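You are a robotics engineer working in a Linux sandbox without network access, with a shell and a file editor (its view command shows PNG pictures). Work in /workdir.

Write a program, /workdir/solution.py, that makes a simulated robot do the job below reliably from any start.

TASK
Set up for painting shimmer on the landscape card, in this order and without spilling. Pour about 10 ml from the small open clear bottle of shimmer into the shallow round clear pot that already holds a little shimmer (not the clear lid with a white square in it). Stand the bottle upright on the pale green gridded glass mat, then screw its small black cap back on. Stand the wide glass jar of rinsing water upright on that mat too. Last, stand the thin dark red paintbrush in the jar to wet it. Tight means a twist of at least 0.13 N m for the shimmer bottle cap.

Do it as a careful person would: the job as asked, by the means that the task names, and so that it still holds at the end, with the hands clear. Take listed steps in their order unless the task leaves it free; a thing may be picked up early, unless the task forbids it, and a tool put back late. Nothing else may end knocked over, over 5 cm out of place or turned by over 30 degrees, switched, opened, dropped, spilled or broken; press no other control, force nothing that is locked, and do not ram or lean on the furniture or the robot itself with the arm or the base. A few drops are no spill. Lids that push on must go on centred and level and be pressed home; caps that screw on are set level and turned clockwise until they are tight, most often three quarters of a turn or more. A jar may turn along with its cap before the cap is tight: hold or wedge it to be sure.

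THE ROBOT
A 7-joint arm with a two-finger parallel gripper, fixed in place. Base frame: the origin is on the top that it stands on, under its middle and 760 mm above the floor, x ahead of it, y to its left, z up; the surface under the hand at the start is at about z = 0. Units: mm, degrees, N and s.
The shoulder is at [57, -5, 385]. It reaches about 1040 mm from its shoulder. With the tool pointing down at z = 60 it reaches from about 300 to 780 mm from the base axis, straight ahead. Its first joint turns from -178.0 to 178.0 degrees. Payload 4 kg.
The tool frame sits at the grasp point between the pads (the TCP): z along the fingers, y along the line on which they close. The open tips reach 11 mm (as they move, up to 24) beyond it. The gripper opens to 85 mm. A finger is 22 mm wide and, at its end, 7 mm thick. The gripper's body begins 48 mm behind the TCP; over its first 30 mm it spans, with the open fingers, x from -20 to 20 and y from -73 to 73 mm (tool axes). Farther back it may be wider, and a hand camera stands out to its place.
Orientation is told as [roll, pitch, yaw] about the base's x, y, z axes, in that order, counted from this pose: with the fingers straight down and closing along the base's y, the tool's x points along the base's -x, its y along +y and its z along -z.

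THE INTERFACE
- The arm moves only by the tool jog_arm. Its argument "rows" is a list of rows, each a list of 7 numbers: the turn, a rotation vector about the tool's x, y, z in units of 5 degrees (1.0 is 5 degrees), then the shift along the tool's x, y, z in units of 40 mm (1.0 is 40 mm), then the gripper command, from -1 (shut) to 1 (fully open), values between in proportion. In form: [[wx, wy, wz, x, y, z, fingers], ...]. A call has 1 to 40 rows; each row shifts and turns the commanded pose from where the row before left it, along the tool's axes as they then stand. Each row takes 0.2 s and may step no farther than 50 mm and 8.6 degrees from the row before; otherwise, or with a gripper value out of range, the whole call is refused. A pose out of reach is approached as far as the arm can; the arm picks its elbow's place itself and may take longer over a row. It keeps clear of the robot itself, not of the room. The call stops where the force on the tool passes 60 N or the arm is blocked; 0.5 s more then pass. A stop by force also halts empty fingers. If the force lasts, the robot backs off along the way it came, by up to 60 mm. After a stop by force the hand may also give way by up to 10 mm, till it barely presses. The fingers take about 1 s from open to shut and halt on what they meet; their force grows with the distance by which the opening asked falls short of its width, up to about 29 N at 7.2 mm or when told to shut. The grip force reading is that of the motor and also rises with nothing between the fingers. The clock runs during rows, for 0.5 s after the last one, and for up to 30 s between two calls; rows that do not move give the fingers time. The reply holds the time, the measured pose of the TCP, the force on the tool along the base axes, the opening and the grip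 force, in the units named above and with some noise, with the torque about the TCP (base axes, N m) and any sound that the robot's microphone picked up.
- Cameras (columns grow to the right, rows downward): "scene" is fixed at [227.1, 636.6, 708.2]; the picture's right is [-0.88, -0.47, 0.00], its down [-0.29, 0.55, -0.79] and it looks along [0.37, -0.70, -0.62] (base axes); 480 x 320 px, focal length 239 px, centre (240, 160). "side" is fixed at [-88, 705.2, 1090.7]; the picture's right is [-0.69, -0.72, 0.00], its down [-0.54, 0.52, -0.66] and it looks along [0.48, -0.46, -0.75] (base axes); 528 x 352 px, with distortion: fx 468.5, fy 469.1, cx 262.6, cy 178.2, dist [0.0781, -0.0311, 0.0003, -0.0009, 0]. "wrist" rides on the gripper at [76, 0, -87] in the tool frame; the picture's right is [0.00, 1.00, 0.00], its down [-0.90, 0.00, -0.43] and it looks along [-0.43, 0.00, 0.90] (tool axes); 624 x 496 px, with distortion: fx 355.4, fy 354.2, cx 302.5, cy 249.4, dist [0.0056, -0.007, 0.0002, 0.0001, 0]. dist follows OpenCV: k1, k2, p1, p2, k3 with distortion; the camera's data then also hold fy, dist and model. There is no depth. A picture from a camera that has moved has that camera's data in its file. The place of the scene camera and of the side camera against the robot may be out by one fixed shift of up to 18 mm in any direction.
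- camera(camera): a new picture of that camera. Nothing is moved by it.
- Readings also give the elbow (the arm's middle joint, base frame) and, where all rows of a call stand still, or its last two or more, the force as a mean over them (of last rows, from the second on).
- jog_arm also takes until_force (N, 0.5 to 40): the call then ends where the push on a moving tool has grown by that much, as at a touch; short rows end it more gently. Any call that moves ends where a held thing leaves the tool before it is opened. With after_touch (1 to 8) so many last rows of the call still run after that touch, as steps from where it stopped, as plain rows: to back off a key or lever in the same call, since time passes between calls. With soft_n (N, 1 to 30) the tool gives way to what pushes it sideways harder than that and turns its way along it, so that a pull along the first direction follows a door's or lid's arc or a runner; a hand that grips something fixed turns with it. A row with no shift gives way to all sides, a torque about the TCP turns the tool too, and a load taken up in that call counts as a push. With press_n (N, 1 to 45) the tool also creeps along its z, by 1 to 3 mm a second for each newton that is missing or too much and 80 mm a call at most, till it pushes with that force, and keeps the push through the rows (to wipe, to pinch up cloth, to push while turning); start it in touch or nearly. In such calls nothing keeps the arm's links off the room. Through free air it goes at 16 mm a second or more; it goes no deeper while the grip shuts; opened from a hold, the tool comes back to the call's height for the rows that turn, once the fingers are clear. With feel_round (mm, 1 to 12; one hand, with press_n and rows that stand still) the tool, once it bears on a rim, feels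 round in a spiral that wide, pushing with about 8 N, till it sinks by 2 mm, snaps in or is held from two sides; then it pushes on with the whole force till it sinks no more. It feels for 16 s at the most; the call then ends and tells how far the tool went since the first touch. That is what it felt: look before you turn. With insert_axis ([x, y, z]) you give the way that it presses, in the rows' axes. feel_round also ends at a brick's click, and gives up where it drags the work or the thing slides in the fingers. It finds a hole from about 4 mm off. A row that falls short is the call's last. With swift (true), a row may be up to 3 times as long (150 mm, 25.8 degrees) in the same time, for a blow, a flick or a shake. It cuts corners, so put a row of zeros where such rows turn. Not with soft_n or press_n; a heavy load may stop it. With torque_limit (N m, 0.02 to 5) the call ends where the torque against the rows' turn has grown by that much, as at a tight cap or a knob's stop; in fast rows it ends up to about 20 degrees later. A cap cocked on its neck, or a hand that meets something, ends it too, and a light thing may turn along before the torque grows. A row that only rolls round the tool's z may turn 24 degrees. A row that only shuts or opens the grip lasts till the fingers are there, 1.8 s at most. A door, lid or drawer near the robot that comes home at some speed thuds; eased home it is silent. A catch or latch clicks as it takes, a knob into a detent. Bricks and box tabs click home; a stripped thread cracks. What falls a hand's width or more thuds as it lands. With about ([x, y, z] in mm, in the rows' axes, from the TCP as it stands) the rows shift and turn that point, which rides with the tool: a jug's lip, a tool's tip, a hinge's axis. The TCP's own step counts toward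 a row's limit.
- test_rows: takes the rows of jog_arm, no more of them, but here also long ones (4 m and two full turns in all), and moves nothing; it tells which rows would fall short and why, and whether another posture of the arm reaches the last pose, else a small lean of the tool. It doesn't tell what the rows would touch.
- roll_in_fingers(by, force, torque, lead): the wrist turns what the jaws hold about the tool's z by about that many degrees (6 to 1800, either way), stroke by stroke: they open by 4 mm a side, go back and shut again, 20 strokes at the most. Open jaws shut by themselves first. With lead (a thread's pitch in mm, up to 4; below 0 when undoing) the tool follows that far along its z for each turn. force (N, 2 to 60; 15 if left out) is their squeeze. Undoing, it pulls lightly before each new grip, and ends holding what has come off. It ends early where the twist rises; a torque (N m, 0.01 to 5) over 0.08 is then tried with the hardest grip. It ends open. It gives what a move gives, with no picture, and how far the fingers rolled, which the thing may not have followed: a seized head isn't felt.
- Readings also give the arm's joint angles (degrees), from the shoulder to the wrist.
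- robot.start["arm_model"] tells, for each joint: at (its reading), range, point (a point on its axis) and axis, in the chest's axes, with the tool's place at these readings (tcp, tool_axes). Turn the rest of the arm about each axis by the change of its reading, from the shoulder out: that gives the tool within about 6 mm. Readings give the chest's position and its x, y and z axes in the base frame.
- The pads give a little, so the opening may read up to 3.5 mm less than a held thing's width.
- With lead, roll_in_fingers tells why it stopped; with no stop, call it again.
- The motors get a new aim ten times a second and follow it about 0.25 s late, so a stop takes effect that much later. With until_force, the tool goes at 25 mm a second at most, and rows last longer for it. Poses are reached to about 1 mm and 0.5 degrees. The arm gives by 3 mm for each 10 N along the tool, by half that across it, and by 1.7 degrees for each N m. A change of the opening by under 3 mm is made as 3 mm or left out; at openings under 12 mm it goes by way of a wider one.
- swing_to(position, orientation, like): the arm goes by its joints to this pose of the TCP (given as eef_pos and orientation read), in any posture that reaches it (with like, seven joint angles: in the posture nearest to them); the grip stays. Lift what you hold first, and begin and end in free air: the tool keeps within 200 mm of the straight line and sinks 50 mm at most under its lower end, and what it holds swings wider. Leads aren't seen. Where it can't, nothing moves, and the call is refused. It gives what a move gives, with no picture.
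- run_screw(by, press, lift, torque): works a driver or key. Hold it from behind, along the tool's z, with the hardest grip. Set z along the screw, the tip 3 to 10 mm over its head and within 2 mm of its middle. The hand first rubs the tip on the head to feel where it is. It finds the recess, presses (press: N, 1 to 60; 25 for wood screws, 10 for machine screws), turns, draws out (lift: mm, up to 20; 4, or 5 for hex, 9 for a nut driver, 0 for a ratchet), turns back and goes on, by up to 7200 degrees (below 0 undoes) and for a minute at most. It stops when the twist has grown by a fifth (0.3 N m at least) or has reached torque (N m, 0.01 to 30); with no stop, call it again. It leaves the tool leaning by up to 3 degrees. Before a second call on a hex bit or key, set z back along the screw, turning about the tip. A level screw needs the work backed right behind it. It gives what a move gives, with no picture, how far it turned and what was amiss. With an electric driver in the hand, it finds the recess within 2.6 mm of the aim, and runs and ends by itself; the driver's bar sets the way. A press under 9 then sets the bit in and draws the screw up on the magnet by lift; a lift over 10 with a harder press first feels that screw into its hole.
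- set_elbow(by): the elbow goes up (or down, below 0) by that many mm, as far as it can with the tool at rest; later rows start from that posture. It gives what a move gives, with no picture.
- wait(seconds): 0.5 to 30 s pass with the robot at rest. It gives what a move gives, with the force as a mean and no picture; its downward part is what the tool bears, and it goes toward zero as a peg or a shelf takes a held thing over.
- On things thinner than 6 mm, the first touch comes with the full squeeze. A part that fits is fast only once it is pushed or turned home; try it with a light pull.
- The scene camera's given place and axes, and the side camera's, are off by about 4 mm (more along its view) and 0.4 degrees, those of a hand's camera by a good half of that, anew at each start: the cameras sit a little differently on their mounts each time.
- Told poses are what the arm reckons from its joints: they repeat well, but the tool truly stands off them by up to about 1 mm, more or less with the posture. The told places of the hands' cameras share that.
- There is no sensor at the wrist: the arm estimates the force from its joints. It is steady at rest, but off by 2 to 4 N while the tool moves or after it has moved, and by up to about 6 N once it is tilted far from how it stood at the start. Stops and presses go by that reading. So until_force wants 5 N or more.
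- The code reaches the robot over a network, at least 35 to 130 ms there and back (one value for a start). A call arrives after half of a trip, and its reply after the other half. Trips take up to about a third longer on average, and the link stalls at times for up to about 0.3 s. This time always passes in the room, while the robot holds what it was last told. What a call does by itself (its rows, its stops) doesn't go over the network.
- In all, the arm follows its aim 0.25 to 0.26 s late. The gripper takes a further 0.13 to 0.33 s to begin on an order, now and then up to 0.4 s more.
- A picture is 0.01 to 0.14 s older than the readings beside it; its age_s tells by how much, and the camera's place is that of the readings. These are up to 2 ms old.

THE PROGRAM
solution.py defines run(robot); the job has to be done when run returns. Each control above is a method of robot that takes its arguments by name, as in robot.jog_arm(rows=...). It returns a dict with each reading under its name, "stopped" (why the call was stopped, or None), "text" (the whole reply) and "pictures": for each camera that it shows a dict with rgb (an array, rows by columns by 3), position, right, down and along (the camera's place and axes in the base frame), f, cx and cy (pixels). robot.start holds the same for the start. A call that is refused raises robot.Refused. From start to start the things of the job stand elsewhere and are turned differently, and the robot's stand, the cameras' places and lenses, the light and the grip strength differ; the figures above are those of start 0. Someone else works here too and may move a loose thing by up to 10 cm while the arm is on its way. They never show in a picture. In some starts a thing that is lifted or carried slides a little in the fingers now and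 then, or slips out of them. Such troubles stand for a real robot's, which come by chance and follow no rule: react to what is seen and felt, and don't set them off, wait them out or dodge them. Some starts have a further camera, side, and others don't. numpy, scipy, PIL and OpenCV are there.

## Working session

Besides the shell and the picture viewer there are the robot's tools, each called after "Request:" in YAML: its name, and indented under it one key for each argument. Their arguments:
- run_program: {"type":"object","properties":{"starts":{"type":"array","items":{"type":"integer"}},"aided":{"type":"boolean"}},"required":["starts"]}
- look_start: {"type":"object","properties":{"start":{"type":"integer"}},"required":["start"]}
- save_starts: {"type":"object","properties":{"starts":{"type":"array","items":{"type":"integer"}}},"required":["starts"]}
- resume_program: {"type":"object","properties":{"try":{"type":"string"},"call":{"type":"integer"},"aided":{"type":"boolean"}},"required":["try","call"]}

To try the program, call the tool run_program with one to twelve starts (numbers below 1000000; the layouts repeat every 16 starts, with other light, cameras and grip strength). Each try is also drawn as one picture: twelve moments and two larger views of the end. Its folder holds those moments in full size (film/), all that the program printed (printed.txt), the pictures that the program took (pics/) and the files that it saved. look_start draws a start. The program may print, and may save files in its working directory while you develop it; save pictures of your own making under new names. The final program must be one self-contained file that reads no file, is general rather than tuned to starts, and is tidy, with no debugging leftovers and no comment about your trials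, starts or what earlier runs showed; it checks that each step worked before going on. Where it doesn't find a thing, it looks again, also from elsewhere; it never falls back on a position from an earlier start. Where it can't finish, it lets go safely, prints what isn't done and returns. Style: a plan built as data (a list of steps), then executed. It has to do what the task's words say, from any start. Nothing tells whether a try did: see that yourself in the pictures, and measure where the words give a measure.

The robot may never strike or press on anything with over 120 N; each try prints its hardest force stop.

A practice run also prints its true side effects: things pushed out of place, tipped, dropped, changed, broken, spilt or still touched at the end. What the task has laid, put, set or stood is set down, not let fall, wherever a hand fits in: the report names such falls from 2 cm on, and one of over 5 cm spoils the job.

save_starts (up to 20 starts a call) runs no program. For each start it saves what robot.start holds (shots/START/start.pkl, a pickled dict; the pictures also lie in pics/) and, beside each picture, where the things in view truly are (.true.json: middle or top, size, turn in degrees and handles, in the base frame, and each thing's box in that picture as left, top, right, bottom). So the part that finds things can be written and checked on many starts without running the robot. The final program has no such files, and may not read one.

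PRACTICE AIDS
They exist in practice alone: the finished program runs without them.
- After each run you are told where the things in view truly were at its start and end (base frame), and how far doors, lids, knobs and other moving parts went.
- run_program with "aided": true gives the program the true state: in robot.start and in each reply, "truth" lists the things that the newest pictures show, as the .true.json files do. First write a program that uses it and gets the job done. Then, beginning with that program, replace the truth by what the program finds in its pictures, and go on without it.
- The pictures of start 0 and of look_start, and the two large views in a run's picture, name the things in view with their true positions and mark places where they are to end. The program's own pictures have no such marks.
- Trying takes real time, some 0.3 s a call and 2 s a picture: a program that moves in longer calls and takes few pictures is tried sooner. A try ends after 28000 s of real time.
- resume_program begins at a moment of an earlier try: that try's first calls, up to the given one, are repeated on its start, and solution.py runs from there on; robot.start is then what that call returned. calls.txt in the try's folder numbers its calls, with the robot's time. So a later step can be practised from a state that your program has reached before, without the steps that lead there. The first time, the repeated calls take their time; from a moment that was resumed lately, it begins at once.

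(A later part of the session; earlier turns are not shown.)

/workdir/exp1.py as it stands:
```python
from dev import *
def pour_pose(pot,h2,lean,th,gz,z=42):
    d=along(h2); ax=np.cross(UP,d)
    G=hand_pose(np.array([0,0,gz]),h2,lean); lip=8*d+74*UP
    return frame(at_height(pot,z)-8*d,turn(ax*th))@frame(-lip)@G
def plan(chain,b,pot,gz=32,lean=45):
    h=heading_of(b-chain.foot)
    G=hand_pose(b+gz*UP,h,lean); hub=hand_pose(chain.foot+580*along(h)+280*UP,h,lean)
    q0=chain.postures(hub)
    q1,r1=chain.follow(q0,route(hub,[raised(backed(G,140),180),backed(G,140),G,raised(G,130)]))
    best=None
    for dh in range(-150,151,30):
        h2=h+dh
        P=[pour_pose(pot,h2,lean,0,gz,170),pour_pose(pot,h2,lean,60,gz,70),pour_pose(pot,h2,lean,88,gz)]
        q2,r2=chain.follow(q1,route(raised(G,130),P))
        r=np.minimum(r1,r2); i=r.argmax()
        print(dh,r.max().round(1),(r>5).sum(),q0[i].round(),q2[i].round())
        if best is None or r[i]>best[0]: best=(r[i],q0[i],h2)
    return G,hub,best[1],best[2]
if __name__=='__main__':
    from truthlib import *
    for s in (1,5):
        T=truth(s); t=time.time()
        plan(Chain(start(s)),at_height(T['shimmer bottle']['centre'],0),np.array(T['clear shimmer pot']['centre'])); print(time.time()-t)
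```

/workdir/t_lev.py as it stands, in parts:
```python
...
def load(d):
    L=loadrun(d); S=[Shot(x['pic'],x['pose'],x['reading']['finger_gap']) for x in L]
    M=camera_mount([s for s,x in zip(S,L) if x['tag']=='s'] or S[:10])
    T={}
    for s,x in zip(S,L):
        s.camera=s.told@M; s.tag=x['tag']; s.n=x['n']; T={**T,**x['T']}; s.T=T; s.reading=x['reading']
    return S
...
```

View /workdir/runs/029_start12/film.png

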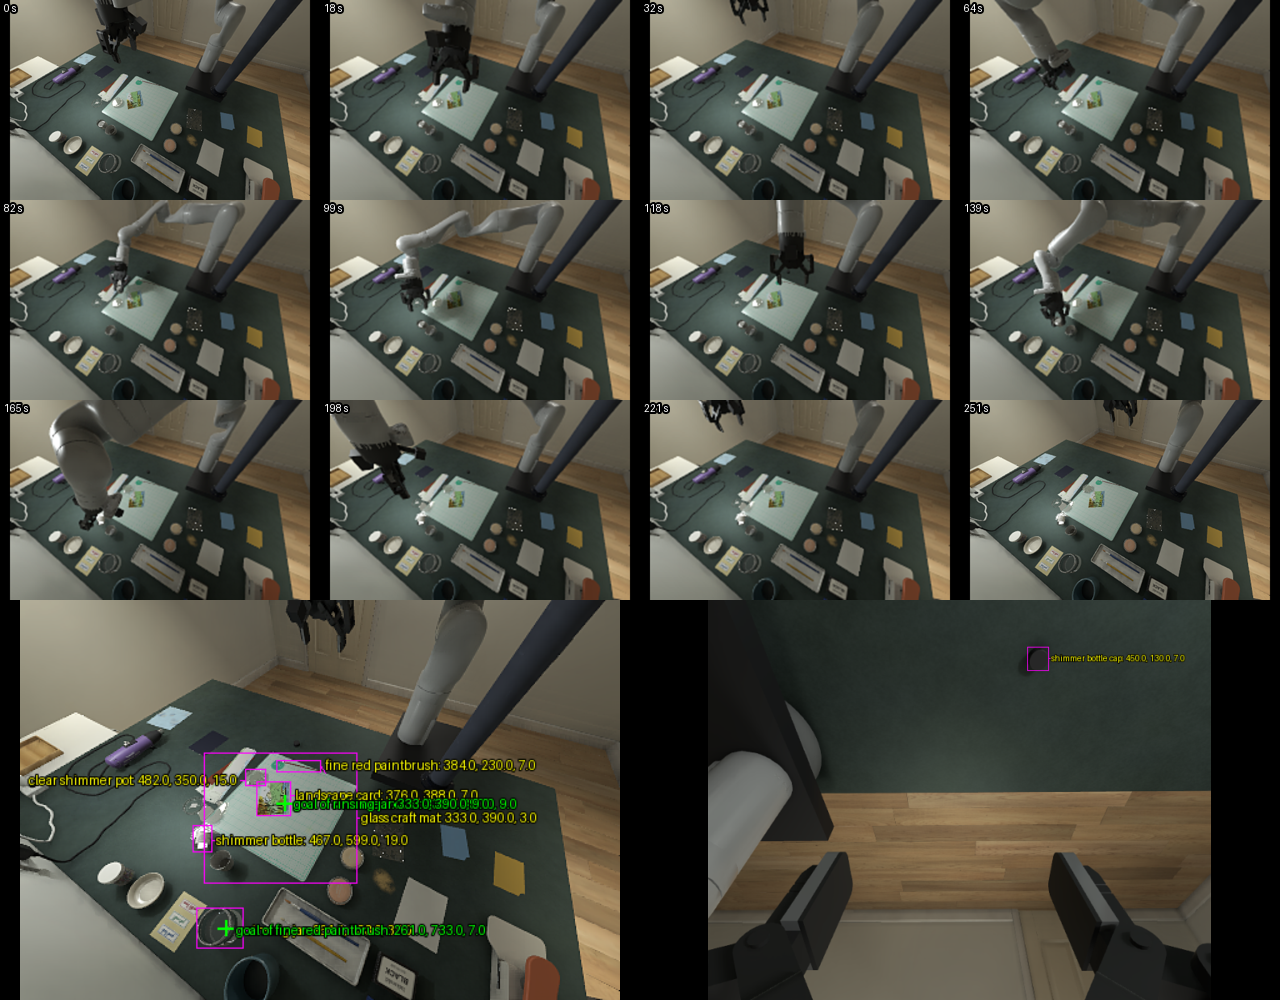

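```bash
cd /workdir; for k in 0 1 2 3 4 5 7 8 9 13 15; do echo "== $k: $(grep -E "NOTE (level|tilt|neck|bring)|HELD (shimmer bottle|red)|Setback" runs/029_start$k/log.txt | sed 's/  NOTE //; s/  HELD shimmer bottle/H/; s/  HELD red paintbrush/Hb/; s/np.float[0-9]*//g; s/array//; s/shimmer //; s/rinsing //' | sed -E 's/([0-9]\.[0-9]{2})[0-9]+/\1/g; s/ +/ /g' | cut -c1-60 | grep -v "^neck" | tr '\n' '|' | cut -c1-900)"; done
```

```text
== 0: level 34.08 poured 0.0|H [-0.1 -0.3 -0.1] 0 0|H [ 0.6 0.4 -0.2] 0 0|bring pot 0.66|H [-0.2 -0.6 0.4] 0 0|H [-0.1 0.2 0.2] 50 50|tilt 85.54 85.3|level 25.11 poured 8.34|H [-0. 0.2 -0. ] 0 0|H [ 0.2 0.2 -0.4] 0 0|bring pot 0.57|H [ 0.7 -0.2 0.5] 0 0|bring pot 0.08|H [0.4 0.2 0.7] 0 0|bring pot 0.64|H [0.4 0.2 0.7] 0 0|H [0.8 0.5 0.3] 50 50|tilt 86.16 86.0|level 24.28 poured 9.11|bring bottle 0.63|Setback: the arm did not get through (out of reach).|survey #32 69s; pour #126 244s; stand_bottle #126 0s; seat_c|
== 1: level 45.0 poured 0.0|H [-0.1 0.4 -0.2] 0 0|H [-0.5 0. 0. ] 0 0|bring pot 0.81|H [-0.5 0. 0. ] 0 0|H [-0.5 0.5 0.4] 50 50|tilt 79.42 79.4|level 33.67 poured 10.53|bring bottle 0.98|Hb [ 0.3 -0.4 0. ] 1 0|bring jar 1.04|
== 2: level 38.27 poured 0.0|H [0.1 0.9 0.1] 0 0|H [-10.9 0.3 8.2] 1 0|bring pot 0.98|H [-10.9 0.3 8.2] 1 0|Setback: the bottle has slid in the fingers.|level 38.27 poured 0.0|H [0.1 0.8 0.1] 0 0|H [-0.7 0.5 -1.5] 0 0|bring pot 0.91|H [-0.7 0.5 -1.5] 0 0|H [-1.2 -0.6 -0.8] 50 50|tilt 83.22 82.9|level 29.05 poured 8.57|bring bottle 0.79|Hb [2.1 0.1 0.2] 1 0|bring jar 1.04|survey #34 79s; Setback: the bottle has slid in the fingers.|
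== 3: level 39.15 poured 0.0|H [-0.7 0.3 -0.9] 0 0|H [-0.2 0.5 -1.5] 0 0|bring pot 0.79|H [-0. -0.4 -1.3] 0 0|H [ 0.2 0.1 -0.7] 50 50|tilt 82.73 82.9|level 28.17 poured 10.2|bring bottle 0.91|Setback: the jar is no longer in its place.|Setback: the jar is no longer in its place.|Setback: the jar is no longer in its place.|Setback: the jar is no longer in its place.|Setback: the jar is no longer in its place.|Setback: the jar is no longer in its place.|Setback: the jar is no longer in its place.|survey #34 79s; pour #77 162s; stand_bottle #77 0s; seat_cap|
== 4: level 45.17 poured 0.0|H [-0.5 -0. -0.7] 0 0|H [ 0.2 -0.2 -1.1] 0 0|bring pot 0.71|H [ 0.2 -0.2 -1.1] 0 0|H [-0.3 0. -0.5] 50 50|tilt 79.31 79.3|level 34.82 poured 9.62|bring bottle 0.86|Hb [ 1.8 0.3 -0.2] 1 0|bring jar 1.02|
== 5: level 45.74 poured 0.0|H [-0.3 0.1 -0.5] 0 0|H [-0.3 -0.1 0. ] 0 0|bring pot 0.67|H [-0.3 -0.1 0. ] 0 0|H [-1.4 -0.6 -0.6] 50 50|tilt 78.96 78.8|level 34.95 poured 10.03|bring bottle 0.99|Hb [ 0.2 0.3 -0.3] 0 0|bring jar 0.97|
== 7: level 34.5 poured 0.0|H [ 0.6 -0.5 0.9] 0 0|H [ 0.5 -0.3 0.8] 0 0|bring pot 0.79|H [ 0.5 -0.3 0.8] 0 0|H [ 0.2 0.5 -0. ] 50 50|tilt 85.31 85.4|level 25.08 poured 8.76|bring bottle 1.0|Hb [ 1.3 0.1 -0.5] 1 0|bring jar 1.05|
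== 8: level 42.86 poured 0.0|H [-0.1 -0.3 -0.1] 0 0|H [-0. 0.1 -0.2] 0 0|bring pot 0.94|H [-0. 0.1 -0.2] 0 0|H [-0.5 -0.7 0.5] 50 50|tilt 80.67 80.7|level 32.07 poured 10.03|bring bottle 0.84|Hb [ 1.1 -0. -0.3] 1 0|bring jar 1.03|
== 9: level 34.3 poured 0.0|H [-0.1 -0.4 -0.1] 0 0|H [-0.1 0.1 -0.2] 0 0|bring pot 0.85|H [-0.1 0.1 -0.2] 0 0|H [-0. -0.5 -0.4] 50 50|tilt 85.42 85.3|level 25.6 poured 8.09|H [0.4 0.1 0.5] 0 0|H [ 0.3 -0.2 0.6] 0 0|bring pot 0.86|H [0.2 1.2 0.4] 0 0|H [ 0.4 -0.1 0.4] 50 50|tilt 86.12 86.3|level 25.18 poured 8.49|H [0.5 0.4 0.7] 0 0|H [ 0. -0.6 0.4] 0 0|bring pot 0.87|H [ 0. -0.6 0.4] 0 0|H [ 1.4 -0.3 1.1] 50 50|tilt 86.75 86.7|level 24.47 poured 9.14|bring bottle 1.01|Setback: the arm did not get through (stopped in row 3: the |Hb [0.4 0.2 0.3] 1 0|bring jar 1.04|survey #34 82s; pour #158 278s; stand_bottle #158 0s; seat_c|
== 13: level 36.35 poured 0.0|H [-0.2 0.3 -0.2] 0 0|H [ 0.2 -0.1 0. ] 0 0|bring pot 0.96|H [ 0.2 -0.1 0. ] 0 0|H [ 0.9 -0.2 0.5] 50 50|tilt 84.28 84.1|level 25.25 poured 10.32|bring bottle 0.95|Hb [ 1.3 -0.7 -0. ] 0 0|bring jar 1.05|
== 15: level 45.02 poured 0.0|H [ 0.1 -1.7 0.1] 0 0|H [-0.6 -0.9 0.1] 0 0|bring pot 0.84|H [-0.6 -0.9 0.1] 0 0|H [ 0.5 -0.3 1.1] 50 50|tilt 79.41 79.4|level 34.59 poured 9.69|bring bottle 0.93|Setback: the arm did not get through (stopped in row 4: the |Hb [1.4 0.3 0.8] 1 0|bring jar 1.05|survey #36 85s; pour #78 175s; stand_bottle #78 0s; seat_cap|
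```

```bash
cd /workdir; for k in 0 1 2 3 4 5 7 8 9 13 15; do echo "== $k: $(grep -E "NOTE (cap|tight)" runs/029_start$k/log.txt | sed 's/  NOTE //; s/np.float[0-9]*//g' | sed -E 's/ +/ /g' | tr '\n' '|' | cut -c1-600)"; done; grep -B12 -A3 "^Setback" runs/029_start15/log.txt | cut -c1-230
```

```text
== 0: cap [-0.4 0. 74. ] [[5.6, 66.0, -2.6, -8.0], [0.5, 74.0, 0.7, 0.0]]|cap [-1.4 1.9 66.1] [[0.1, 66.0, -0.2, -0.1], [2.5, 74.0, 2.9, 7.9]]|cap off -0.6|cap off -0.3|cap top 101.5 11.6|tight True [0.51 0.05] 12.7|
== 1: cap [-0.1 0.8 74.1] [[6.3, 66.0, -4.8, -8.1], [0.3, 74.0, -0.5, -0.1]]|cap [ 0.5 -2. 66.1] [[0.1, 66.0, -0.2, -0.1], [3.3, 74.0, 4.3, 7.9]]|cap off -0.4|cap off -0.2|cap top 101.7 11.5|tight True [ 0.78 -0.19] 12.9|
== 2: cap [ 0.1 0.3 74.1] [[6.4, 66.0, -5.2, -8.1], [0.5, 74.0, -0.8, -0.1]]|cap [ 1.9 0.9 66.1] [[0.1, 66.0, 0.2, -0.1], [3.4, 74.0, 4.6, 7.9]]|cap off 0.3|cap off -0.9|cap top 101.2 12.4|tight True [ 0.87 -0.14] 31.5|
== 3: cap [ 0.3 0. 74. ] [[6.4, 66.0, -5.3, -8.0], [0.3, 74.0, -0.4, 0.0]]|cap [-0.2 -1.5 66.1] [[0.1, 66.0, -0.2, -0.1], [3.4, 74.0, 4.5, 7.9]]|cap off 0.3|cap off -0.5|cap top 101.5 12.4|tight True [ 0.78 -0.2 ] 11.5|
== 4: cap [ 0.9 0.9 74.1] [[6.2, 66.0, -4.7, -8.1], [0.3, 74.0, -0.4, -0.1]]|cap [ 1.7 -0. 66.1] [[0.1, 66.0, -0.0, -0.1], [3.2, 74.0, 4.2, 7.9]]|cap off -0.8|cap off -0.5|cap top 101.9 12.5|tight True [0.9 0.12] 12.7|
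== 5: cap [ 0.5 0.6 74.2] [[6.3, 66.0, -4.8, -8.2], [0.4, 74.0, -0.5, -0.2]]|cap [ 0.5 -1.5 66.1] [[0.1, 66.0, -0.0, -0.1], [3.3, 74.0, 4.3, 7.9]]|cap off -0.1|cap off -0.7|cap top 101.1 11.5|tight True [0.93 0.01] 8.9|
== 7: cap [ 0.5 0.5 73.9] [[6.2, 66.0, -4.8, -7.9], [0.1, 74.0, -0.1, 0.1]]|cap [ 0.1 -2.1 66.1] [[0.1, 66.0, -0.2, -0.1], [3.2, 74.0, 4.2, 7.9]]|cap off -0.0|cap off 0.5|cap top 101.2 12.5|tight True [0.58 0.21] 10.9|
== 8: cap [ 0.8 0.5 74.1] [[6.2, 66.0, -4.7, -8.1], [0.3, 74.0, -0.4, -0.1]]|cap [-1.5 0.6 66. ] [[0.1, 66.0, -0.1, -0.0], [3.2, 74.0, 4.2, 8.0]]|cap off -0.1|cap off -0.4|cap top 101.7 12.5|tight True [0.19 0.06] 11.0|
== 9: cap [ 0.7 0.5 70.2] [[3.9, 66.0, -4.1, -4.2], [0.8, 74.0, 0.2, 3.8]]|cap [-0.8 -1.5 66.3] [[0.3, 66.0, -0.3, -0.3], [3.2, 74.0, 4.2, 7.7]]|cap off -0.7|cap off 0.4|cap top 101.6 12.3|tight False [0.12 0.28] 87.6|tight True [ 0.14 -0.14] 87.6|cap off -3.4|cap off -1.3|cap top 101.3 11.5|tight True [ 0.92 -0.23] 12.3|
== 13: cap [ 0.9 -0.2 73.9] [[6.1, 66.0, -4.6, -7.9], [0.1, 74.0, -0.2, 0.1]]|cap [-0.5 -1.6 66.1] [[0.1, 66.0, -0.0, -0.1], [3.2, 74.0, 4.2, 7.9]]|cap off -0.2|cap off -0.0|cap top 101.9 12.3|tight True [0.08 0.03] 10.4|
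== 15: cap [ 0.4 0.7 73. ] [[5.4, 66.0, -4.2, -7.0], [0.2, 74.0, 0.2, 1.0]]|cap [ 0.1 -1.8 66.1] [[0.1, 66.0, -0.0, -0.1], [3.3, 74.0, 4.3, 7.9]]|cap off -0.4|cap off -0.3|cap top 101.8 12.4|tight False [-0.04 0.36] 88.0|tight False [0.05 0.37] 88.0|tight True [0.8 0.15] 88.0|cap off 0.9|cap off -1.1|cap top 101.7 12.4|tight False [0.24 0.33] 16.4|tight True [ 0.81 -0.1 ] 16.0|
#131 camera wrist screw_cap:tighten_cap
  YAW 172.0 10.0
  NOTE tight False [0.05 0.37] 88.0
#132 jog_arm {'press_n': 44} 16 t 281.4 [467.7, 256.9, 48.5] [0.4, 0.0, -114.6] F [-0.9, -0.4, 45.9] M [-0.05, 0.01, 0.16] gap 88.0 0.1 q [17, 57, -24, 99, 39, 33, 0]
#133 camera wrist screw_cap:tighten_cap
  YAW 132.0 10.0
  NOTE tight True [0.8  0.15] 88.0
#134 jog_arm {'press_n': 20} 6 t 283.3 [467.4, 256.9, 49.3] [0.3, 0.2, -115.5] F [-0.6, -0.2, 20.6] M [0.02, 0.02, 0.18] gap 88.0 0.1 q [17, 56, -24, 99, 39, 33, 0] mean force: [-0.62, -0.25, 20.83]
#135 jog_arm {'press_n': 1} 6 t 285.1 [468.5, 257.0, 56.8] [0.4, 0.2, -115.4] F [-0.7, -1.5, 6.0] M [0.11, 0.1, -0.23] gap 87.6 1.5 q [17, 56, -24, 99, 38, 34, 0] mean force: [-1.06, -1.36, 6.8]
#136 jog_arm  2 t 286.0 [468.3, 257.3, 66.3] [0.5, 0.3, -115.3] F [0.2, -0.5, 4.3] M [0.04, 0.04, -0.02] gap 84.0 0.1 q [17, 54, -25, 99, 38, 34, 0]
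#137 jog_arm  1 t 286.8 [468.4, 257.4, 66.5] [0.5, 0.4, -115.3] F [0.2, -0.5, 4.3] M [0.01, 0.03, -0.02] gap 84.0 0.4 q [17, 54, -25, 99, 38, 34, 0] mean force: [0.18, -0.49, 4.33]
#138 jog_arm  6 t 288.2 [467.0, 256.2, 106.1] [0.3, 0.2, -115.3] F [1.1, 0.2, 1.4] M [-0.23, 0.14, 0.0] gap 13.2 0.0 q [15, 50, -28, 99, 35, 39, 3] stopped in row 4: the held thing left the tool; the commanded pose is now the meas
Setback: the arm did not get through (stopped in row 4: the held thing left the tool; the commanded pose is now the measured one).
#139 wait {'seconds': 1} 0 t 289.8 [467.1, 256.2, 106.6] [0.3, 0.1, -115.3] F [2.0, 0.1, 2.8] M [-0.18, 0.31, -0.02] gap 12.4 0.0 q [15, 50, -28, 99, 35, 39, 3] mean force: [1.85, 0.11, 2.64]
#140 jog_arm  1 t 290.6 [467.1, 256.2, 106.6] [0.3, 0.1, -115.3] F [2.0, 0.1, 2.8] M [-0.19, 0.31, -0.04] gap 12.4 0.0 q [15, 50, -28, 99, 35, 39, 3] mean force: [1.97, 0.11, 2.84]
#141 jog_arm  6 t 292.3 [466.5, 256.6, 191.2] [0.3, 0.2, -115.2] F [1.3, 0.3, -1.5] M [-0.04, 0.11, 0.05] gap 12.4 0.0 q [12, 42, -33, 96, 29, 50, 8]
```

```bash
cd /workdir; for k in 15 9 2; do echo == $k; sed -n '/NOTE cap top/,/NOTE tight/p' runs/029_start$k/log.txt | grep -v camera | head -9 | sed 's/jog_arm//; s/mean force.*//' | cut -c1-175; done; grep -h "NOTE tight" runs/025_start*/log.txt | tr '\n' ' '; grep -h "YAW" runs/029_start15/log.txt | tr '\n' ' '; cat notes.sh | head -20
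```

```text
== 15
  NOTE cap top 101.8 12.4
#124  {'press_n': 20} 6 t 263.1 [465.2, 256.9, 106.4] [-0.2, -0.2, 44.6] F [2.1, -0.9, 19.2] M [0.3, 0.16, -0.02] gap 12.4 0.2 q [-1, 65, -61, 98, 66, 60, 140] 
#125  {'press_n': 44} 6 t 265.6 [464.3, 257.6, 104.0] [-0.1, -0.2, 44.6] F [0.6, 1.0, 40.5] M [-0.04, 0.2, 0.12] gap 15.6 8.2 q [-1, 65, -61, 99, 66, 60, 140] 
#126  {'press_n': 44} 16 t 269.9 [462.1, 254.4, 49.4] [-0.1, -0.1, 4.7] F [-2.1, -1.7, 31.6] M [0.19, -0.43, 0.24] gap 88.0 0.0 q [3, 66, -49, 99, 67, 49, 100]
  YAW -122.0 357.0
#128  {'press_n': 44} 16 t 273.7 [465.7, 258.1, 48.7] [0.3, -0.4, -34.6] F [-1.7, 1.9, 45.8] M [-0.14, -0.26, 0.35] gap 88.0 0.0 q [7, 63, -42, 99, 60, 44, 64]
  YAW -148.0 10.0
  NOTE tight False [-0.04  0.36] 88.0
  NOTE cap top 101.7 12.4
== 9
  NOTE cap top 101.6 12.3
#204  {'press_n': 20} 6 t 404.5 [431.4, 174.7, 105.8] [0.1, -0.1, -28.9] F [1.3, -0.1, 19.6] M [0.09, 0.27, -0.01] gap 12.3 0.0 q [19, 42, -9, 114, 14, 25, 113] 
#205  {'press_n': 44} 6 t 406.8 [431.8, 175.4, 103.6] [0.2, 0.1, -28.8] F [2.2, 1.5, 40.3] M [-0.08, 0.02, -0.05] gap 13.7 8.3 q [19, 42, -9, 114, 14, 25, 113] 
#206  {'press_n': 44} 16 t 411.0 [430.8, 174.1, 92.3] [-0.1, 0.1, -68.6] F [1.7, 0.0, 29.7] M [0.21, 0.07, 0.08] gap 45.1 19.6 q [25, 43, 0, 114, 0, 23, 87]
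  YAW -121.0 357.0
#208  {'press_n': 44} 16 t 414.8 [432.8, 176.6, 53.9] [1.1, 0.1, -108.3] F [3.0, 3.2, 42.8] M [-0.13, -0.49, 0.04] gap 87.6 0.0 q [31, 49, 7, 114, -16, 17, 61]
  YAW -159.0 357.0
  NOTE tight False [0.12 0.28] 87.6
  NOTE cap top 101.3 11.5
== 2
  NOTE cap top 101.2 12.4
#159  {'press_n': 20} 6 t 312.3 [385.1, 416.3, 105.8] [-0.2, -0.2, 178.9] F [-1.3, 1.4, 20.0] M [-0.15, 0.02, 0.07] gap 12.4 0.6 q [62, 51, 18, 90, 159, -43, 144] 
#160  {'press_n': 44} 6 t 314.7 [385.2, 415.9, 103.5] [-0.1, -0.2, 178.9] F [-1.2, -1.0, 40.6] M [0.02, -0.15, -0.04] gap 14.7 6.9 q [62, 51, 18, 90, 159, -43, 144] 
#161  {'press_n': 44} 16 t 318.8 [384.9, 417.1, 104.7] [-0.1, 0.0, 139.0] F [-1.9, -2.1, 46.8] M [0.1, -0.19, 0.02] gap 0.0 33.3 q [68, 53, 28, 90, 148, -45, 112]
  YAW -18.0 349.0
#163  {'press_n': 44} 16 t 323.5 [384.8, 416.0, 99.1] [0.2, 0.2, 99.1] F [2.4, 2.5, 35.2] M [0.25, 0.0, 0.02] gap 31.5 8.8 q [73, 56, 37, 90, 139, -49, 79]
  YAW -53.0 349.0
  NOTE tight True [ 0.87 -0.14] 31.5
  NOTE tight True [ 0.94 -0.13] 9.7   NOTE tight True [ 0.87 -0.08] 10.4   NOTE tight True [0.58 0.03] 12.8   NOTE tight True [ 0.74 -0.2 ] 10.0   NOTE tight True [0.58 0.23] 13.0   NOTE tight True [0.52 0.17] 12.9   NOTE tight True [0.8  0.01] 11.5   NOTE tight False [0.38 0.49] 10.1   NOTE tight True [0.3  0.05] 10.1   NOTE tight True [ 0.62 -0.06] 9.1   NOTE tight True [ 0.39 -0.05] 12.9   NOTE tight True [0.61 0.25] 11.3   YAW 10.0 10.0   YAW 7.0 307.0   YAW -122.0 357.0   YAW -148.0 10.0   YAW 172.0 10.0   YAW 132.0 10.0   YAW 131.0 10.0   YAW -169.0 10.0   YAW 8.0 10.0   YAW -27.0 10.0   YAW -62.0 10.0 for d in "$@"; do echo "== $d"; grep -E "NOTE|HELD|MOVED|leant|hear|sound" $d/log.txt | cut -c1-150| tr '\n' ';' | sed 's/  / /g; s/shimmer //g; s/HELD//g; s/NOTE//g; s/  /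 /g'; echo; tail -1 $d/log.txt; done
```

```bash
cd /workdir; ls runs | sed 's/_start.*//' | uniq -c | tr '\n' ' '; echo; for d in runs/00* runs/01[0-6]*; do n=$(cat $d/log.txt $d/printed.txt 2>/dev/null | grep -c "press_n\|roll_in"); [ $n -gt 0 ] && echo -n "$d:$n "; done; echo; ls old; wc -l exp1.py t_cap*.py
```

```text
      1 002       1 003       1 004       1 005       1 006       2 008       1 009       1 010       1 011       1 012       1 013       1 014       1 015       1 016       1 017       2 018       1 019       4 020      12 021       1 022       1 023       1 024      12 025       3 026       3 027       1 028      12 029 
runs/010_start3:4 
aided_v1.py
src_025
src_v1
  24 exp1.py
   8 t_cap.py
  10 t_cap2.py
   9 t_capu.py
   8 t_capv.py
  59 total
```

```bash
cd /workdir; for d in runs/00* runs/01*; do echo "$d $(cat $d/calls.txt | wc -l) $(cat $d/printed.txt | wc -l) $(ls $d | grep -v pkl | tr '\n' ' ')"; done | cut -c1-110; for r in 011 012 013 014 015 016 017; do echo "== $r"; head -c 900 runs/${r}_*/printed.txt | cut -c1-170; done
```

```text
runs/002_start1 29 32 a0.png b0.png b1.png b2.png c0.png c1.png c2.png c3.png calls.txt film film.png pics pri
runs/003_start1 79 56 c0.png c1.png c2.png c3.png c4.png c5.png calls.txt d0.png d1.png e66a.png e66b.png e66c
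runs/004_start1 28 25 calls.txt film film.png pics printed.txt s0.png s1.png s2.png s3.png s4.png s5.png s6.pn
runs/005_start1 17 39 calls.txt film film.png pics printed.txt solution.py 
runs/006_start17 79 99 calls.txt film film.png pics printed.txt solution.py 
runs/008_start0 33 50 calls.txt film film.png pics printed.txt solution.py 
runs/008_start3 36 339 calls.txt film film.png pics printed.txt solution.py 
runs/009_start3 97 120 calls.txt film film.png pics printed.txt solution.py 
runs/010_start3 113 28 calls.txt film film.png pics printed.txt solution.py 
runs/011_start3 137 33 calls.txt film film.png pics printed.txt solution.py 
runs/012_start3 140 12 calls.txt film film.png pics printed.txt solution.py 
runs/013_start3 181 30 calls.txt film film.png pics printed.txt solution.py 
runs/014_start3 218 25 calls.txt film film.png pics printed.txt solution.py 
runs/015_start3 298 18 calls.txt film film.png pics printed.txt solution.py 
runs/016_start3 144 30 calls.txt film film.png pics printed.txt solution.py 
runs/017_start3 127 175 calls.txt film film.png pics printed.txt solution.py 
runs/018_start0 69 105 calls.txt film film.png pics printed.txt solution.py 
runs/018_start3 179 207 calls.txt film film.png mount.npy pics printed.txt solution.py 
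runs/019_start3 103 13 calls.txt film film.png pics printed.txt solution.py 
== 011
air0 [421.5, 471.1, 126.5] [-0.1, -0.1, 56.3] [0.2, 0.1, -0.8] Mz 0.1 146   []
air1 [421.7, 471.4, 126.8] [-0.1, -0.1, 32.4] [0.4, 1.4, 0.3] Mz -0.23 123   []
air2 [421.4, 471.5, 125.9] [-0.2, 0.0, 8.4] [0.5, 0.7, -0.7] Mz -0.07 100   []
air3 [421.7, 471.3, 126.0] [0.0, 0.0, -15.6] [-0.6, 0.7, -0.7] Mz -0.12 78   []
air4 [421.2, 471.3, 126.0] [0.0, -0.1, -39.5] [-0.1, 1.1, -0.3] Mz -0.33 55   []
touch [421.2, 471.6, 97.5] [-0.2, 0.0, 80.2] [0.2, -0.7, 0.6] Mz -0.08 168 ([421.0, 471.0], 23.0, 0, 'cap', -110.0, [71.0, 85.0]) stopped in row 8: the force on the tool 
press [422.1, 473.2, 97.5] [-0.3, -0.1, 80.2] [-4.3, -6.1, 26.5] Mz -0.01 168 ([422.0, 473.0], 24.0, 1, 'cap', -110.0, [71.0, 85.0])  []
t0 [422.7, 474.0, 97.1] [-0.3, -0.2, 56.3] [-4.0, -6.0, 29.9] Mz -0.23 145 ([422.0, 473.0], 23.0, 1, 'cap', -134.0, [71.0, 85.0])  []
t1 [423.0, 474.2, 96.7] [-0.1, -0.4, 32.4] [-2.1, -4.5, 
== 012
open [426.2, 477.5, 93.2] [-0.2, 0.1, 104.2] [1.2, 1.4, 1.9] Mz -0.08 -126 45.5 ([427.0, 477.0], 14.0, 0, 'cap', -86.0, [68.0, 82.0])  []
Traceback (most recent call last):
  File "solution.py", line 16, in run
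    a.move(hand_pose(p+.5*UP,h+140),hand_pose(p+.5*UP,h+280)); a.grip(0); log('shut')
    ~~~~~~^^^^^^^^^^^^^^^^^^^^^^^^^^^^^^^^^^^^^^^^^^^^^^^^^^^
  File "/workdir/src/a_geometry.py", line 254, in move
    raise Setback(f"the arm did not get through ({stopped or 'out of reach'})")
dev.Setback: the arm did not get through (out of reach)
== 013
open [426.2, 477.5, 93.2] [-0.2, 0.1, 104.2] [1.2, 1.4, 1.9] Mz -0.08 -126 45.5 ([427.0, 477.0], 14.0, 0, 'cap', -86.0, [68.0, 82.0])  []
[[0.0003722613779933117, -0.0032099839515582545, -1.5566622531542227, -0.000369744216945378, 0.0009016506668729108, -0.0019482519496534679, 0.05882352941176472], [0.00037
back [419.5, 471.6, 74.0] [1.2, -0.2, 144.4] [0.9, 1.2, 0.4] Mz -0.15 -93 45.5 ([419.0, 477.0], 23.0, 0, 'cap', -77.0, [68.0, 82.0])  []
[ 49.4  60.7  -6.3  71.4   6.9  49.6 -92.6]
back [426.8, 476.9, 95.1] [-0.1, -0.2, -176.0] [0.1, -0.1, -0.6] Mz -0.32 -60 45.5 ([419.0, 477.0], 23.0, 0, 'cap', -77.0, [68.0, 82.0])  []
[ 44.2  60.1 -16.5  70.3  17.9  52.1 -59.8]
back [425.1, 477.9, 94.2] [0.2, 0.3, -135.4] [0.0, 0.9, 0.0] Mz -0.18 -2
== 014
a [421.7, 471.0, 125.8] [0.2, 0.0, 80.4] [-0.4, 0.4, 0.8] Mz -0.13 169 25.5   []
a [420.8, 471.9, 120.0] [0.2, 0.0, 80.3] [1.3, 1.1, -0.8] Mz 0.02 169 25.5   []
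a [421.9, 471.8, 115.6] [0.2, 0.0, 80.3] [0.8, 2.1, -0.4] Mz 0.12 169 25.5   []
a [421.5, 470.6, 110.1] [0.2, 0.0, 80.2] [-0.2, -0.3, 1.1] Mz 0.09 169 25.5   []
a [421.6, 470.7, 110.4] [0.2, 0.0, 80.3] [-0.1, -0.1, 1.1] Mz 0.08 169 25.5   []
a [421.0, 471.1, 110.3] [-0.3, 0.0, 80.3] [0.0, 0.4, 0.2] Mz -0.02 168 25.5   []
touch [421.4, 471.1, 97.6] [-0.3, 0.1, 80.3] [-0.8, 0.6, 0.2] Mz -0.01 168 25.5 ([421.0, 471.0], 23.0, 0, 'rel', -133.0, [71.0, 85.0]) stopped in row 8: the force on the 
press [421.8, 472.1, 97.4] [-0.3, 0.1, 80.2] [-1.9, -3.5, 15.1] Mz -0.01 168 25.5 ([422.0, 472.0], 23.0, 0, 'rel', -133.0, [71.0, 85.0])  []
t [422.3, 472.7, 96.0] [0.2, -0.1, -79.6] [-1.0, -1.9, 14.3] Mz -0.11 20 25.5 ([423.0, 473.0], 2
== 015
shut [421.1, 471.2, 49.9] [0.0, -0.1, 52.6] [-0.5, 1.5, 0.8] Mz -0.13 22 36.8 ([421.0, 471.0], 23.0, 0) 
press [422.5, 473.1, 49.7] [0.0, -0.2, 52.6] [-5.2, -5.6, 25.7] Mz -0.12 22 36.8 ([422.0, 473.0], 23.0, 0) 
drag 3 1 [0.7, -1.8, -5.0, -6.1, -7.6, -8.9, -9.7, -9.0, -9.4, -9.2] -24.0
d [415.0, 462.9, 49.8] [0.0, -1.9, 52.6] [4.7, 6.9, 25.1] Mz -0.1 24 36.8 ([415.0, 463.0], 23.0, 1) 
drag 3 -1 [-4.1, -0.3, 1.6, 4.1, 8.1, 8.9, 7.6, 8.0, 8.8, 7.5] -26.0
d [422.1, 472.7, 49.8] [0.0, -0.4, 52.6] [-5.5, -5.4, 25.0] Mz -0.04 22 36.8 ([422.0, 472.0], 23.0, 1) 
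drag 4 1 [-1.6, -3.5, -5.4, -6.0, -6.3, -5.3, -6.6, -7.5, -9.4, -8.0] -24.5
d [412.8, 486.0, 49.9] [-0.6, -1.0, 52.3] [5.8, -5.2, 25.2] Mz 0.17 20 36.8 ([412.0, 486.0], 23.0, 1) 
drag 4 -1 [-5.4, -2.1, -0.2, 2.1, 3.9, 6.1, 8.4, 8.7, 9.4, 8.0] -25.0
d [419.1, 481.9, 49.5] [0.6, -1.1, 52.8] [-6.2, 4.6, 23.7] Mz 0.02 22 36.8 ([419.0, 482.0
== 016
touch [421.5, 471.8, 105.7] [-0.2, -0.1, 80.2] [1.0, 1.0, 1.3] 168 25.5 [421.0, 471.0] 23.0 0 rel -133.0 [79.0, 93.0] stopped in row 4: the force on the tool 
12 [420.9, 471.1, 96.5] [-0.4, -0.2, -80.0] [-1.5, -1.7, 11.2] 20 25.5 [421.0, 471.0] 12.0 1 rel 78.0 [70.0, 84.0] 
12 [421.6, 471.8, 95.1] [0.2, 0.0, 120.2] [-0.7, 0.2, 10.1] -112 25.5 [422.0, 472.0] 9.0 0 rel -79.0 [69.0, 83.0] 
unload [421.6, 471.3, 95.6] [0.2, -0.1, 120.2] [0.8, 0.0, 0.9] -112 25.5 [422.0, 472.0] 9.0 1 rel -79.0 [69.0, 84.0] 
shut [421.5, 471.6, 96.0] [0.0, -0.3, 69.8] [-0.3, -0.1, -0.4] 160 25.5 [422.0, 472.0] 9.0 0 rel -79.0 [69.0, 83.0] 
10 [422.6, 472.3, 95.5] [0.1, -0.4, 0.1] [0.0, 0.6, 8.8] 95 25.5 [423.0, 473.0] -9.0 0 rel -130.0 [68.0, 82.0] 
10 [423.0, 471.8, 95.5] [0.1, -0.1, -30.2] [-0.4, 1.5, 11.3] 68 25.5 [423.0, 472.0] -38.0 0 rel -132.0 [68.0, 82.0] 
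20 [422.8, 471.6, 95.2] [0.3, 0.0, -69.9] [-1.
== 017
#1 jog_arm  10 t 3.1 [362.3, 394.8, 304.3] [-0.1, -7.3, -63.1] F [-0.9, 0.1, -0.5] M [-0.46, 0.04, -0.13] gap 85.1 0.0 q [65, 33, 15, 81, -1, 70, 65]
#2 camera wrist s:view
#3 jog_arm  5 t 4.8 [343.6, 249.9, 253.1] [0.1, -7.1, -63.0] F [0.1, 0.5, 0.4] M [-0.29, 0.17, -0.28] gap 85.1 0.0 q [59, 22, 16, 111, 1, 49, 73]
#4 swing_to  0 t 9.4 [327.1, 287.6, 250.3] [0.1, -2.3, 47.1] F [0.3, 0.6, 0.1] M [-0.37, 0.02, -0.27] gap 85.1 0.1 q [10, 32, -53, 111, 33, 51, 148]
#5 jog_arm  4 t 10.7 [386.6, 351.4, 210.7] [-0.2, -2.2, 47.1] F [1.0, 0.9, -0.3] M [-0.29, 0.02, -0.25] gap 85.1 0.1 q [18, 44, -47, 97, 39, 54, 147]
#6 camera wrist s:view
#7 jog_arm  12 t 13.8 [526.2, 290.0, 266.3] [-0.1, 32.6, -22.9] F [-0.6, 0.6, -1.1] M [-0.31, 0.18, 0.05] gap 85.1 0.1 q [8, 63, -39, 46, 7, 97, 123]
#8 camera wrist s:view
#9 jog_arm  22 t 18.9 [133.3, 340.9, 364.2] [0.1, -15.1, -178.1] F [1.0, 0.5, -1.0] M 
```

```bash
cd /workdir; sed -n 8,40p runs/011_start3/printed.txt | sed 's/(\[[0-9., ]*\], /(/' | cut -c1-140; echo; sed -n 9,40p runs/014_start3/printed.txt | sed 's/(\[[0-9., ]*\], /(/' | cut -c1-140; echo; sed -n 7,40p runs/016_start3/printed.txt | cut -c1-130; sed -n 11,20p runs/015_start3/printed.txt | cut -c1-120
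```

```text
t0 [422.7, 474.0, 97.1] [-0.3, -0.2, 56.3] [-4.0, -6.0, 29.9] Mz -0.23 145 (23.0, 1, 'cap', -134.0, [71.0, 85.0])  []
t1 [423.0, 474.2, 96.7] [-0.1, -0.4, 32.4] [-2.1, -4.5, 27.2] Mz -0.08 122 (22.0, 1, 'cap', -158.0, [70.0, 85.0])  []
t2 [423.4, 474.6, 96.5] [0.0, -0.6, 8.3] [-2.5, -3.1, 31.0] Mz -0.29 100 (20.0, 1, 'cap', 178.0, [70.0, 84.0])  []
t3 [423.8, 475.0, 96.2] [0.2, -0.6, -16.0] [-2.0, -3.1, 29.9] Mz -0.14 77 (19.0, 1, 'cap', 154.0, [70.0, 84.0])  []
t4 [424.0, 475.5, 96.2] [0.3, -0.5, -39.9] [-2.8, -1.8, 27.9] Mz -0.12 55 (19.0, 0, 'cap', 130.0, [70.0, 84.0])  []
t5 [423.9, 475.6, 96.0] [0.5, 0.0, -64.0] [-1.5, -1.5, 28.9] Mz -0.06 34 (18.0, 0, 'cap', 106.0, [70.0, 84.0])  []
t6 [423.9, 476.1, 95.7] [0.3, 0.3, -88.0] [-2.6, -1.3, 29.2] Mz -0.11 12 (18.0, 0, 'cap', 82.0, [69.0, 84.0])  []
t7 [424.1, 476.3, 95.5] [0.2, 0.9, -111.8] [-0.4, -2.0, 29.5] Mz -0.09 -8 (17.0, 0, 'cap', 58.0, [69.0, 83.0])  []
t8 [424.8, 476.6, 95.2] [-0.1, 0.7, -135.5] [-2.9, -1.1, 28.5] Mz -0.17 -29 (17.0, 0, 'cap', 35.0, [69.0, 83.0])  []
t9 [425.1, 476.9, 95.0] [-0.2, 0.8, -159.8] [-2.7, -2.2, 30.7] Mz -0.18 -49 (16.0, 0, 'cap', 10.0, [69.0, 83.0])  []
t10 [425.1, 477.0, 94.8] [-0.4, 0.8, 176.3] [-2.1, -1.4, 29.9] Mz -0.26 -69 (16.0, 0, 'cap', -14.0, [69.0, 83.0])  []
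t11 [425.2, 477.4, 94.7] [-0.7, 0.5, 152.3] [-2.4, -1.1, 28.3] Mz -0.05 -88 (15.0, 0, 'cap', -38.0, [68.0, 83.0])  []
t12 [425.3, 477.6, 94.4] [-0.8, 0.2, 128.3] [-1.8, 0.5, 27.7] Mz -0.05 -107 (15.0, 0, 'cap', -61.0, [68.0, 83.0])  []
t13 [425.6, 477.9, 94.2] [-0.7, -0.5, 104.3] [-1.0, -0.2, 27.6] Mz 0.01 -126 (14.0, 0, 'cap', -85.0, [68.0, 82.0])  []
time: 222.5
eef_pos: [425.6, 477.9, 94.2]
orientation: [-0.7, -0.5, 104.3]
wrist_force: [-1.0, -0.2, 27.6]
moment: [-0.67, 0.38, 0.01]
finger_gap: 25.5
grip_force: 37.7
joint angles: [53.8, 58.1, 2.6, 72.2, -2.9, 48.9, -126.3]
elbow: [275.9, 285.0, 607.0]
joints allow a turn about the tool's z of: [80.0, -340.0]
chest position: [-0.1, -0.1, 384.7]
chest axes: [[1.0, 0.0, 0.0004], [0.0, 1.0, 0.0004], [-0.0004, -0.0004, 1.0]]

t [422.3, 472.7, 96.0] [0.2, -0.1, -79.6] [-1.0, -1.9, 14.3] Mz -0.11 20 25.5 (22.0, 0, 'rel', 68.0, [70.0, 84.0])  []
press [424.4, 476.9, 94.7] [0.7, 0.5, -79.7] [-6.1, -6.9, 45.7] Mz -0.12 20 25.5 (23.0, 2, 'rel', 68.0, [69.0, 85.0])  []
series 45 Mz -0.137 +- 0.014 [-0.02, -0.1, -0.07, -0.18, -0.19, -0.1, -0.24, -0.29, -0.17, -0.2, -0.14, -0.18, -0.14, -0.13, -0.17, -0.18, -
s [429.2, 481.9, 85.7] [-2.0, -0.4, 120.4] [-1.5, -2.5, 45.5] Mz -0.26 -112 25.5 (14.0, 0, 'rel', -82.0, [68.0, 82.0])  []
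unload [421.6, 471.3, 86.1] [-0.6, 0.1, 120.3] [1.3, 0.6, 1.4] Mz -0.2 -112 25.5 (13.0, 1, 'rel', -81.0, [68.0, 83.0])  []
open [421.0, 471.5, 84.7] [-0.1, 0.1, 120.3] [0.9, 1.2, -0.3] Mz -0.26 -112 45.3 (13.0, 0, 'rel', -81.0, [69.0, 83.0])  []
back [421.1, 471.1, 84.7] [0.2, -0.2, 140.1] [0.8, 1.2, -1.3] Mz -0.02 -95 45.3 (13.0, 0, 'rel', -81.0, [69.0, 83.0])  []
back [421.0, 471.6, 85.1] [0.2, 0.1, 60.4] [-0.4, 0.4, 0.8] Mz -0.25 151 45.3 (13.0, 0, 'rel', -81.0, [69.0, 83.0])  []
shut [420.9, 471.6, 85.1] [0.1, 0.1, 60.3] [-0.3, 0.2, 1.0] Mz -0.26 151 25.3 (14.0, 0, 'rel', -82.0, [69.0, 83.0])  []
15 N [423.8, 473.9, 85.3] [0.1, 0.1, -19.8] [0.1, -1.0, 15.9] Mz -0.12 77 25.3 (-65.0, 0, 'rel', -83.0, [68.0, 83.0])  []
30 N [425.8, 476.8, 85.3] [0.4, 0.5, -59.6] [-1.3, -0.2, 29.7] Mz 0.04 42 25.3 (-101.0, 0, 'rel', -87.0, [68.0, 82.0])  []
45 N [428.3, 480.9, 84.9] [0.6, 1.2, -99.6] [-1.3, -1.7, 46.0] Mz -0.04 7 25.3 (-140.0, 0, 'rel', -88.0, [68.0, 82.0])  []
series 45 Mz -0.069 +- 0.013 [-0.06, 0.02, -0.03, -0.06, -0.09, -0.12, -0.15, -0.02, -0.07, -0.14, -0.12, -0.05, -0.15, -0.18, -0.12, -0.14,
s [432.5, 478.0, 84.6] [-1.2, -0.5, 100.2] [2.3, -3.3, 43.5] Mz -0.14 -123 25.3 (61.0, 1, 'rel', -89.0, [68.0, 82.0])  []
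unload [422.1, 471.8, 84.8] [-0.1, -0.1, 100.1] [0.4, 0.2, 2.3] Mz -0.22 -123 25.3 (61.0, 0, 'rel', -89.0, [68.0, 83.0])  []
open [422.0, 471.6, 84.8] [-0.1, -0.2, 100.1] [0.9, 0.8, -1.9] Mz -0.23 -122 45.3 (61.0, 0, 'rel', -89.0, [68.0, 82.0])  []
up [421.7, 471.1, 131.5] [0.4, 0.0, 100.1] [1.0, 0.4, 0.0] Mz -0.22 -123 45.3 (61.0, 0, 'rel', -89.0, [68.0, 82.0])  []

10 [423.0, 471.8, 95.5] [0.1, -0.1, -30.2] [-0.4, 1.5, 11.3] 68 25.5 [423.0, 472.0] -38.0 0 rel -132.0 [68.0, 82.0] 
20 [422.8, 471.6, 95.2] [0.3, 0.0, -69.9] [-1.1, 0.5, 22.0] 33 25.5 [423.0, 472.0] -71.0 0 rel -138.0 [68.0, 82.0] 
20 [422.9, 471.8, 95.2] [0.1, 0.2, -99.8] [0.6, 0.4, 21.0] 8 25.5 [423.0, 472.0] -101.0 0 rel -138.0 [68.0, 82.0] 
30 [423.2, 472.7, 94.9] [-0.1, 0.1, -139.6] [-1.4, -0.8, 29.1] -25 25.5 [423.0, 473.0] -133.0 0 rel -146.0 [68.0, 82.0] 
30 [423.2, 472.8, 94.9] [-0.1, 0.4, -169.7] [-0.4, -0.6, 30.7] -50 25.5 [424.0, 473.0] -163.0 0 rel -146.0 [68.0, 82.0] 
unload [423.4, 472.8, 95.2] [-0.1, 0.3, -170.0] [-0.1, -0.5, 2.1] -50 25.5 [424.0, 473.0] -164.0 0 rel -145.0 [68.0, 82.0] 
top [424.6, 472.7, 106.5] [0.2, -0.2, 29.8] [0.9, 0.6, 0.5] 125 0.0 [423.0, 474.0] -164.0 1 rel -145.0 [68.0, 83.0] stopped in row
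20 [424.6, 472.3, 105.5] [0.0, 0.2, 29.6] [-0.1, 0.7, 20.1] 125 0.0 [424.0, 473.0] -164.0 0 rel -146.0 [68.0, 82.0] 
35 [424.2, 472.2, 105.2] [0.0, -0.2, 29.8] [0.7, -1.0, 35.8] 124 0.0 [424.0, 473.0] -164.0 0 rel -145.0 [68.0, 82.0] 
35 [423.4, 473.3, 105.1] [-0.1, -0.1, -9.8] [0.9, 0.1, 34.1] 89 0.0 [424.0, 475.0] 165.0 0 rel -153.0 [68.0, 82.0] 
45 [424.1, 474.4, 104.8] [0.0, 0.0, -49.6] [0.4, -0.6, 44.5] 54 0.0 [425.0, 476.0] 128.0 0 rel -155.0 [68.0, 82.0] 
45 [425.2, 473.9, 104.8] [0.2, 0.2, -89.6] [-0.4, 0.3, 44.7] 19 0.0 [427.0, 475.0] 89.0 0 rel -155.0 [68.0, 82.0] 
unload [424.5, 473.8, 105.9] [0.0, 0.2, -90.2] [0.9, 1.0, 2.5] 19 0.0 [426.0, 475.0] 88.0 1 rel -154.0 [68.0, 82.0] 
Traceback (most recent call last):
  File "solution.py", line 28, in run
    a.press(20); a.press(1); log('unload'); a.move(backed(a.aim,40)); log('up')
                                            ~~~~~~^^^^^^^^^^^^^^^^^^
  File "/workdir/src/a_geometry.py", line 277, in move
    raise Setback(f"the arm did not get through ({stopped or 'out of reach'})")
dev.Setback: the arm did not get through (stopped in row 1: the held thing left the tool; the commanded pose is now the measured o
spin 25 1 -0.105 +- 0.013
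s [428.0, 475.1, 49.3] [0.8, 0.0, -47.2] [1.9, 0.0, 25.9] Mz -0.11 -66 36.8 ([428.0, 476.0], -76.0, 1) 
spin 25 -1 -0.271 +- 0.014
s [424.3, 478.2, 49.4] [0.1, -1.0, 52.6] [0.2, 3.0, 22.6] Mz -0.21 23 36.8 ([424.0, 478.0], 24.0, 0) 
spin 0 1 -0.163 +- 0.013
s [421.5, 471.0, 53.4] [0.1, 0.0, -47.5] [0.2, 1.9, -1.9] Mz -0.1 -66 36.8 ([421.0, 472.0], -76.0, 1) 
spin 0 -1 -0.214 +- 0.012
s [421.0, 471.1, 54.3] [0.0, 0.1, 52.3] [0.8, 0.2, -1.7] Mz -0.15 23 36.8 ([421.0, 471.0], 23.0, 1) 
```

```bash
cd /workdir; cat > t_mz.py <<'E'
import glob,re,numpy as np,collections,sys
R=collections.defaultdict(list)
for f in sorted(glob.glob(f'runs/{sys.argv[1]}_start*/log.txt')):
    seq=[]
    for l in open(f):
        m=re.match(r"#\d+ jog_arm \{'press_n': (\d+)\} (\d+) t .* F \[(.*?)\] M \[(.*?)\] gap ([\d.]+)",l)
        if m: seq.append((int(m[1]),int(m[2]),float(m[4].split(',')[2]),float(m[5])))
    k=collections.Counter()
    for p,n,mz,gap in seq:
        key=(p,n,gap>40); k[key]+=1; R[key+(k[key],)].append(mz)
for key,v in sorted(R.items()):
    if len(v)>2: print(key,len(v),round(np.mean(v),3),'+-',round(np.std(v)/np.sqrt(len(v)),3))
E
python t_mz.py '02[159]'; python - <<'E'
import pickle,glob
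for f in sorted(glob.glob('/workdir/runs/029_start15/13*_wrist.pkl'))[:1]:
    x=pickle.load(open(f,'rb')); print([t for t in x['truth'] if 'shimmer b' in t['name']])
E
for k in 0 1 2 3 4 5 7 8 9 13 15; do echo "$k: $(grep YAW runs/029_start$k/log.txt | awk '{printf "%d/%d ",$2,$3}')"; done
```

```text
(1, 6, False, 1) 32 -0.058 +- 0.015
(1, 6, False, 2) 32 -0.043 +- 0.018
(1, 6, False, 3) 32 -0.048 +- 0.015
(12, 31, False, 1) 32 -0.012 +- 0.017
(12, 31, False, 2) 32 -0.018 +- 0.015
(12, 31, False, 3) 32 0.014 +- 0.016
(20, 6, False, 1) 32 0.001 +- 0.016
(20, 6, False, 2) 32 -0.019 +- 0.015
(38, 6, False, 1) 10 0.022 +- 0.034
(38, 16, False, 1) 10 0.172 +- 0.021
(38, 16, False, 2) 10 0.177 +- 0.022
(44, 6, False, 1) 22 -0.028 +- 0.021
(44, 16, False, 1) 22 0.154 +- 0.024
(44, 16, False, 2) 22 0.148 +- 0.026
[{'name': 'shimmer bottle', 'centre': [467.0, 255.0, 42.0], 'size': [37.0, 37.0, 74.0], 'yaw': 172.0, 'tilt': 0, 'foot_top_z': [5.0, 79.0]}, {'name': 'shimmer bottle cap', 'centre': [467.0, 255.0, 75.0], 'size': [26.0, 26.0, 14.0], 'yaw': 162.0, 'tilt': 0, 'foot_top_z': [68.0, 82.0]}]
0: -148/197 -152/133 83/197 43/197 
1: -156/208 -159/145 75/208 36/209 
2: 109/349 103/283 -18/349 -53/349 
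3: 63/63 59/359 -63/63 -101/64 
4: 37/127 34/63 -92/127 -131/127 
5: -62/298 -66/234 174/299 135/298 
7: 107/107 103/43 -22/107 -61/107 
8: 135/255 131/190 6/255 -33/255 
9: 0/357 -4/293 -121/357 -159/357 162/357 162/357 -138/357 33/357 -6/358 
13: -33/327 -37/263 -161/328 168/327 
15: 10/10 7/307 -122/357 -148/10 172/10 132/10 131/10 -169/10 8/10 -27/10 -62/10 
```

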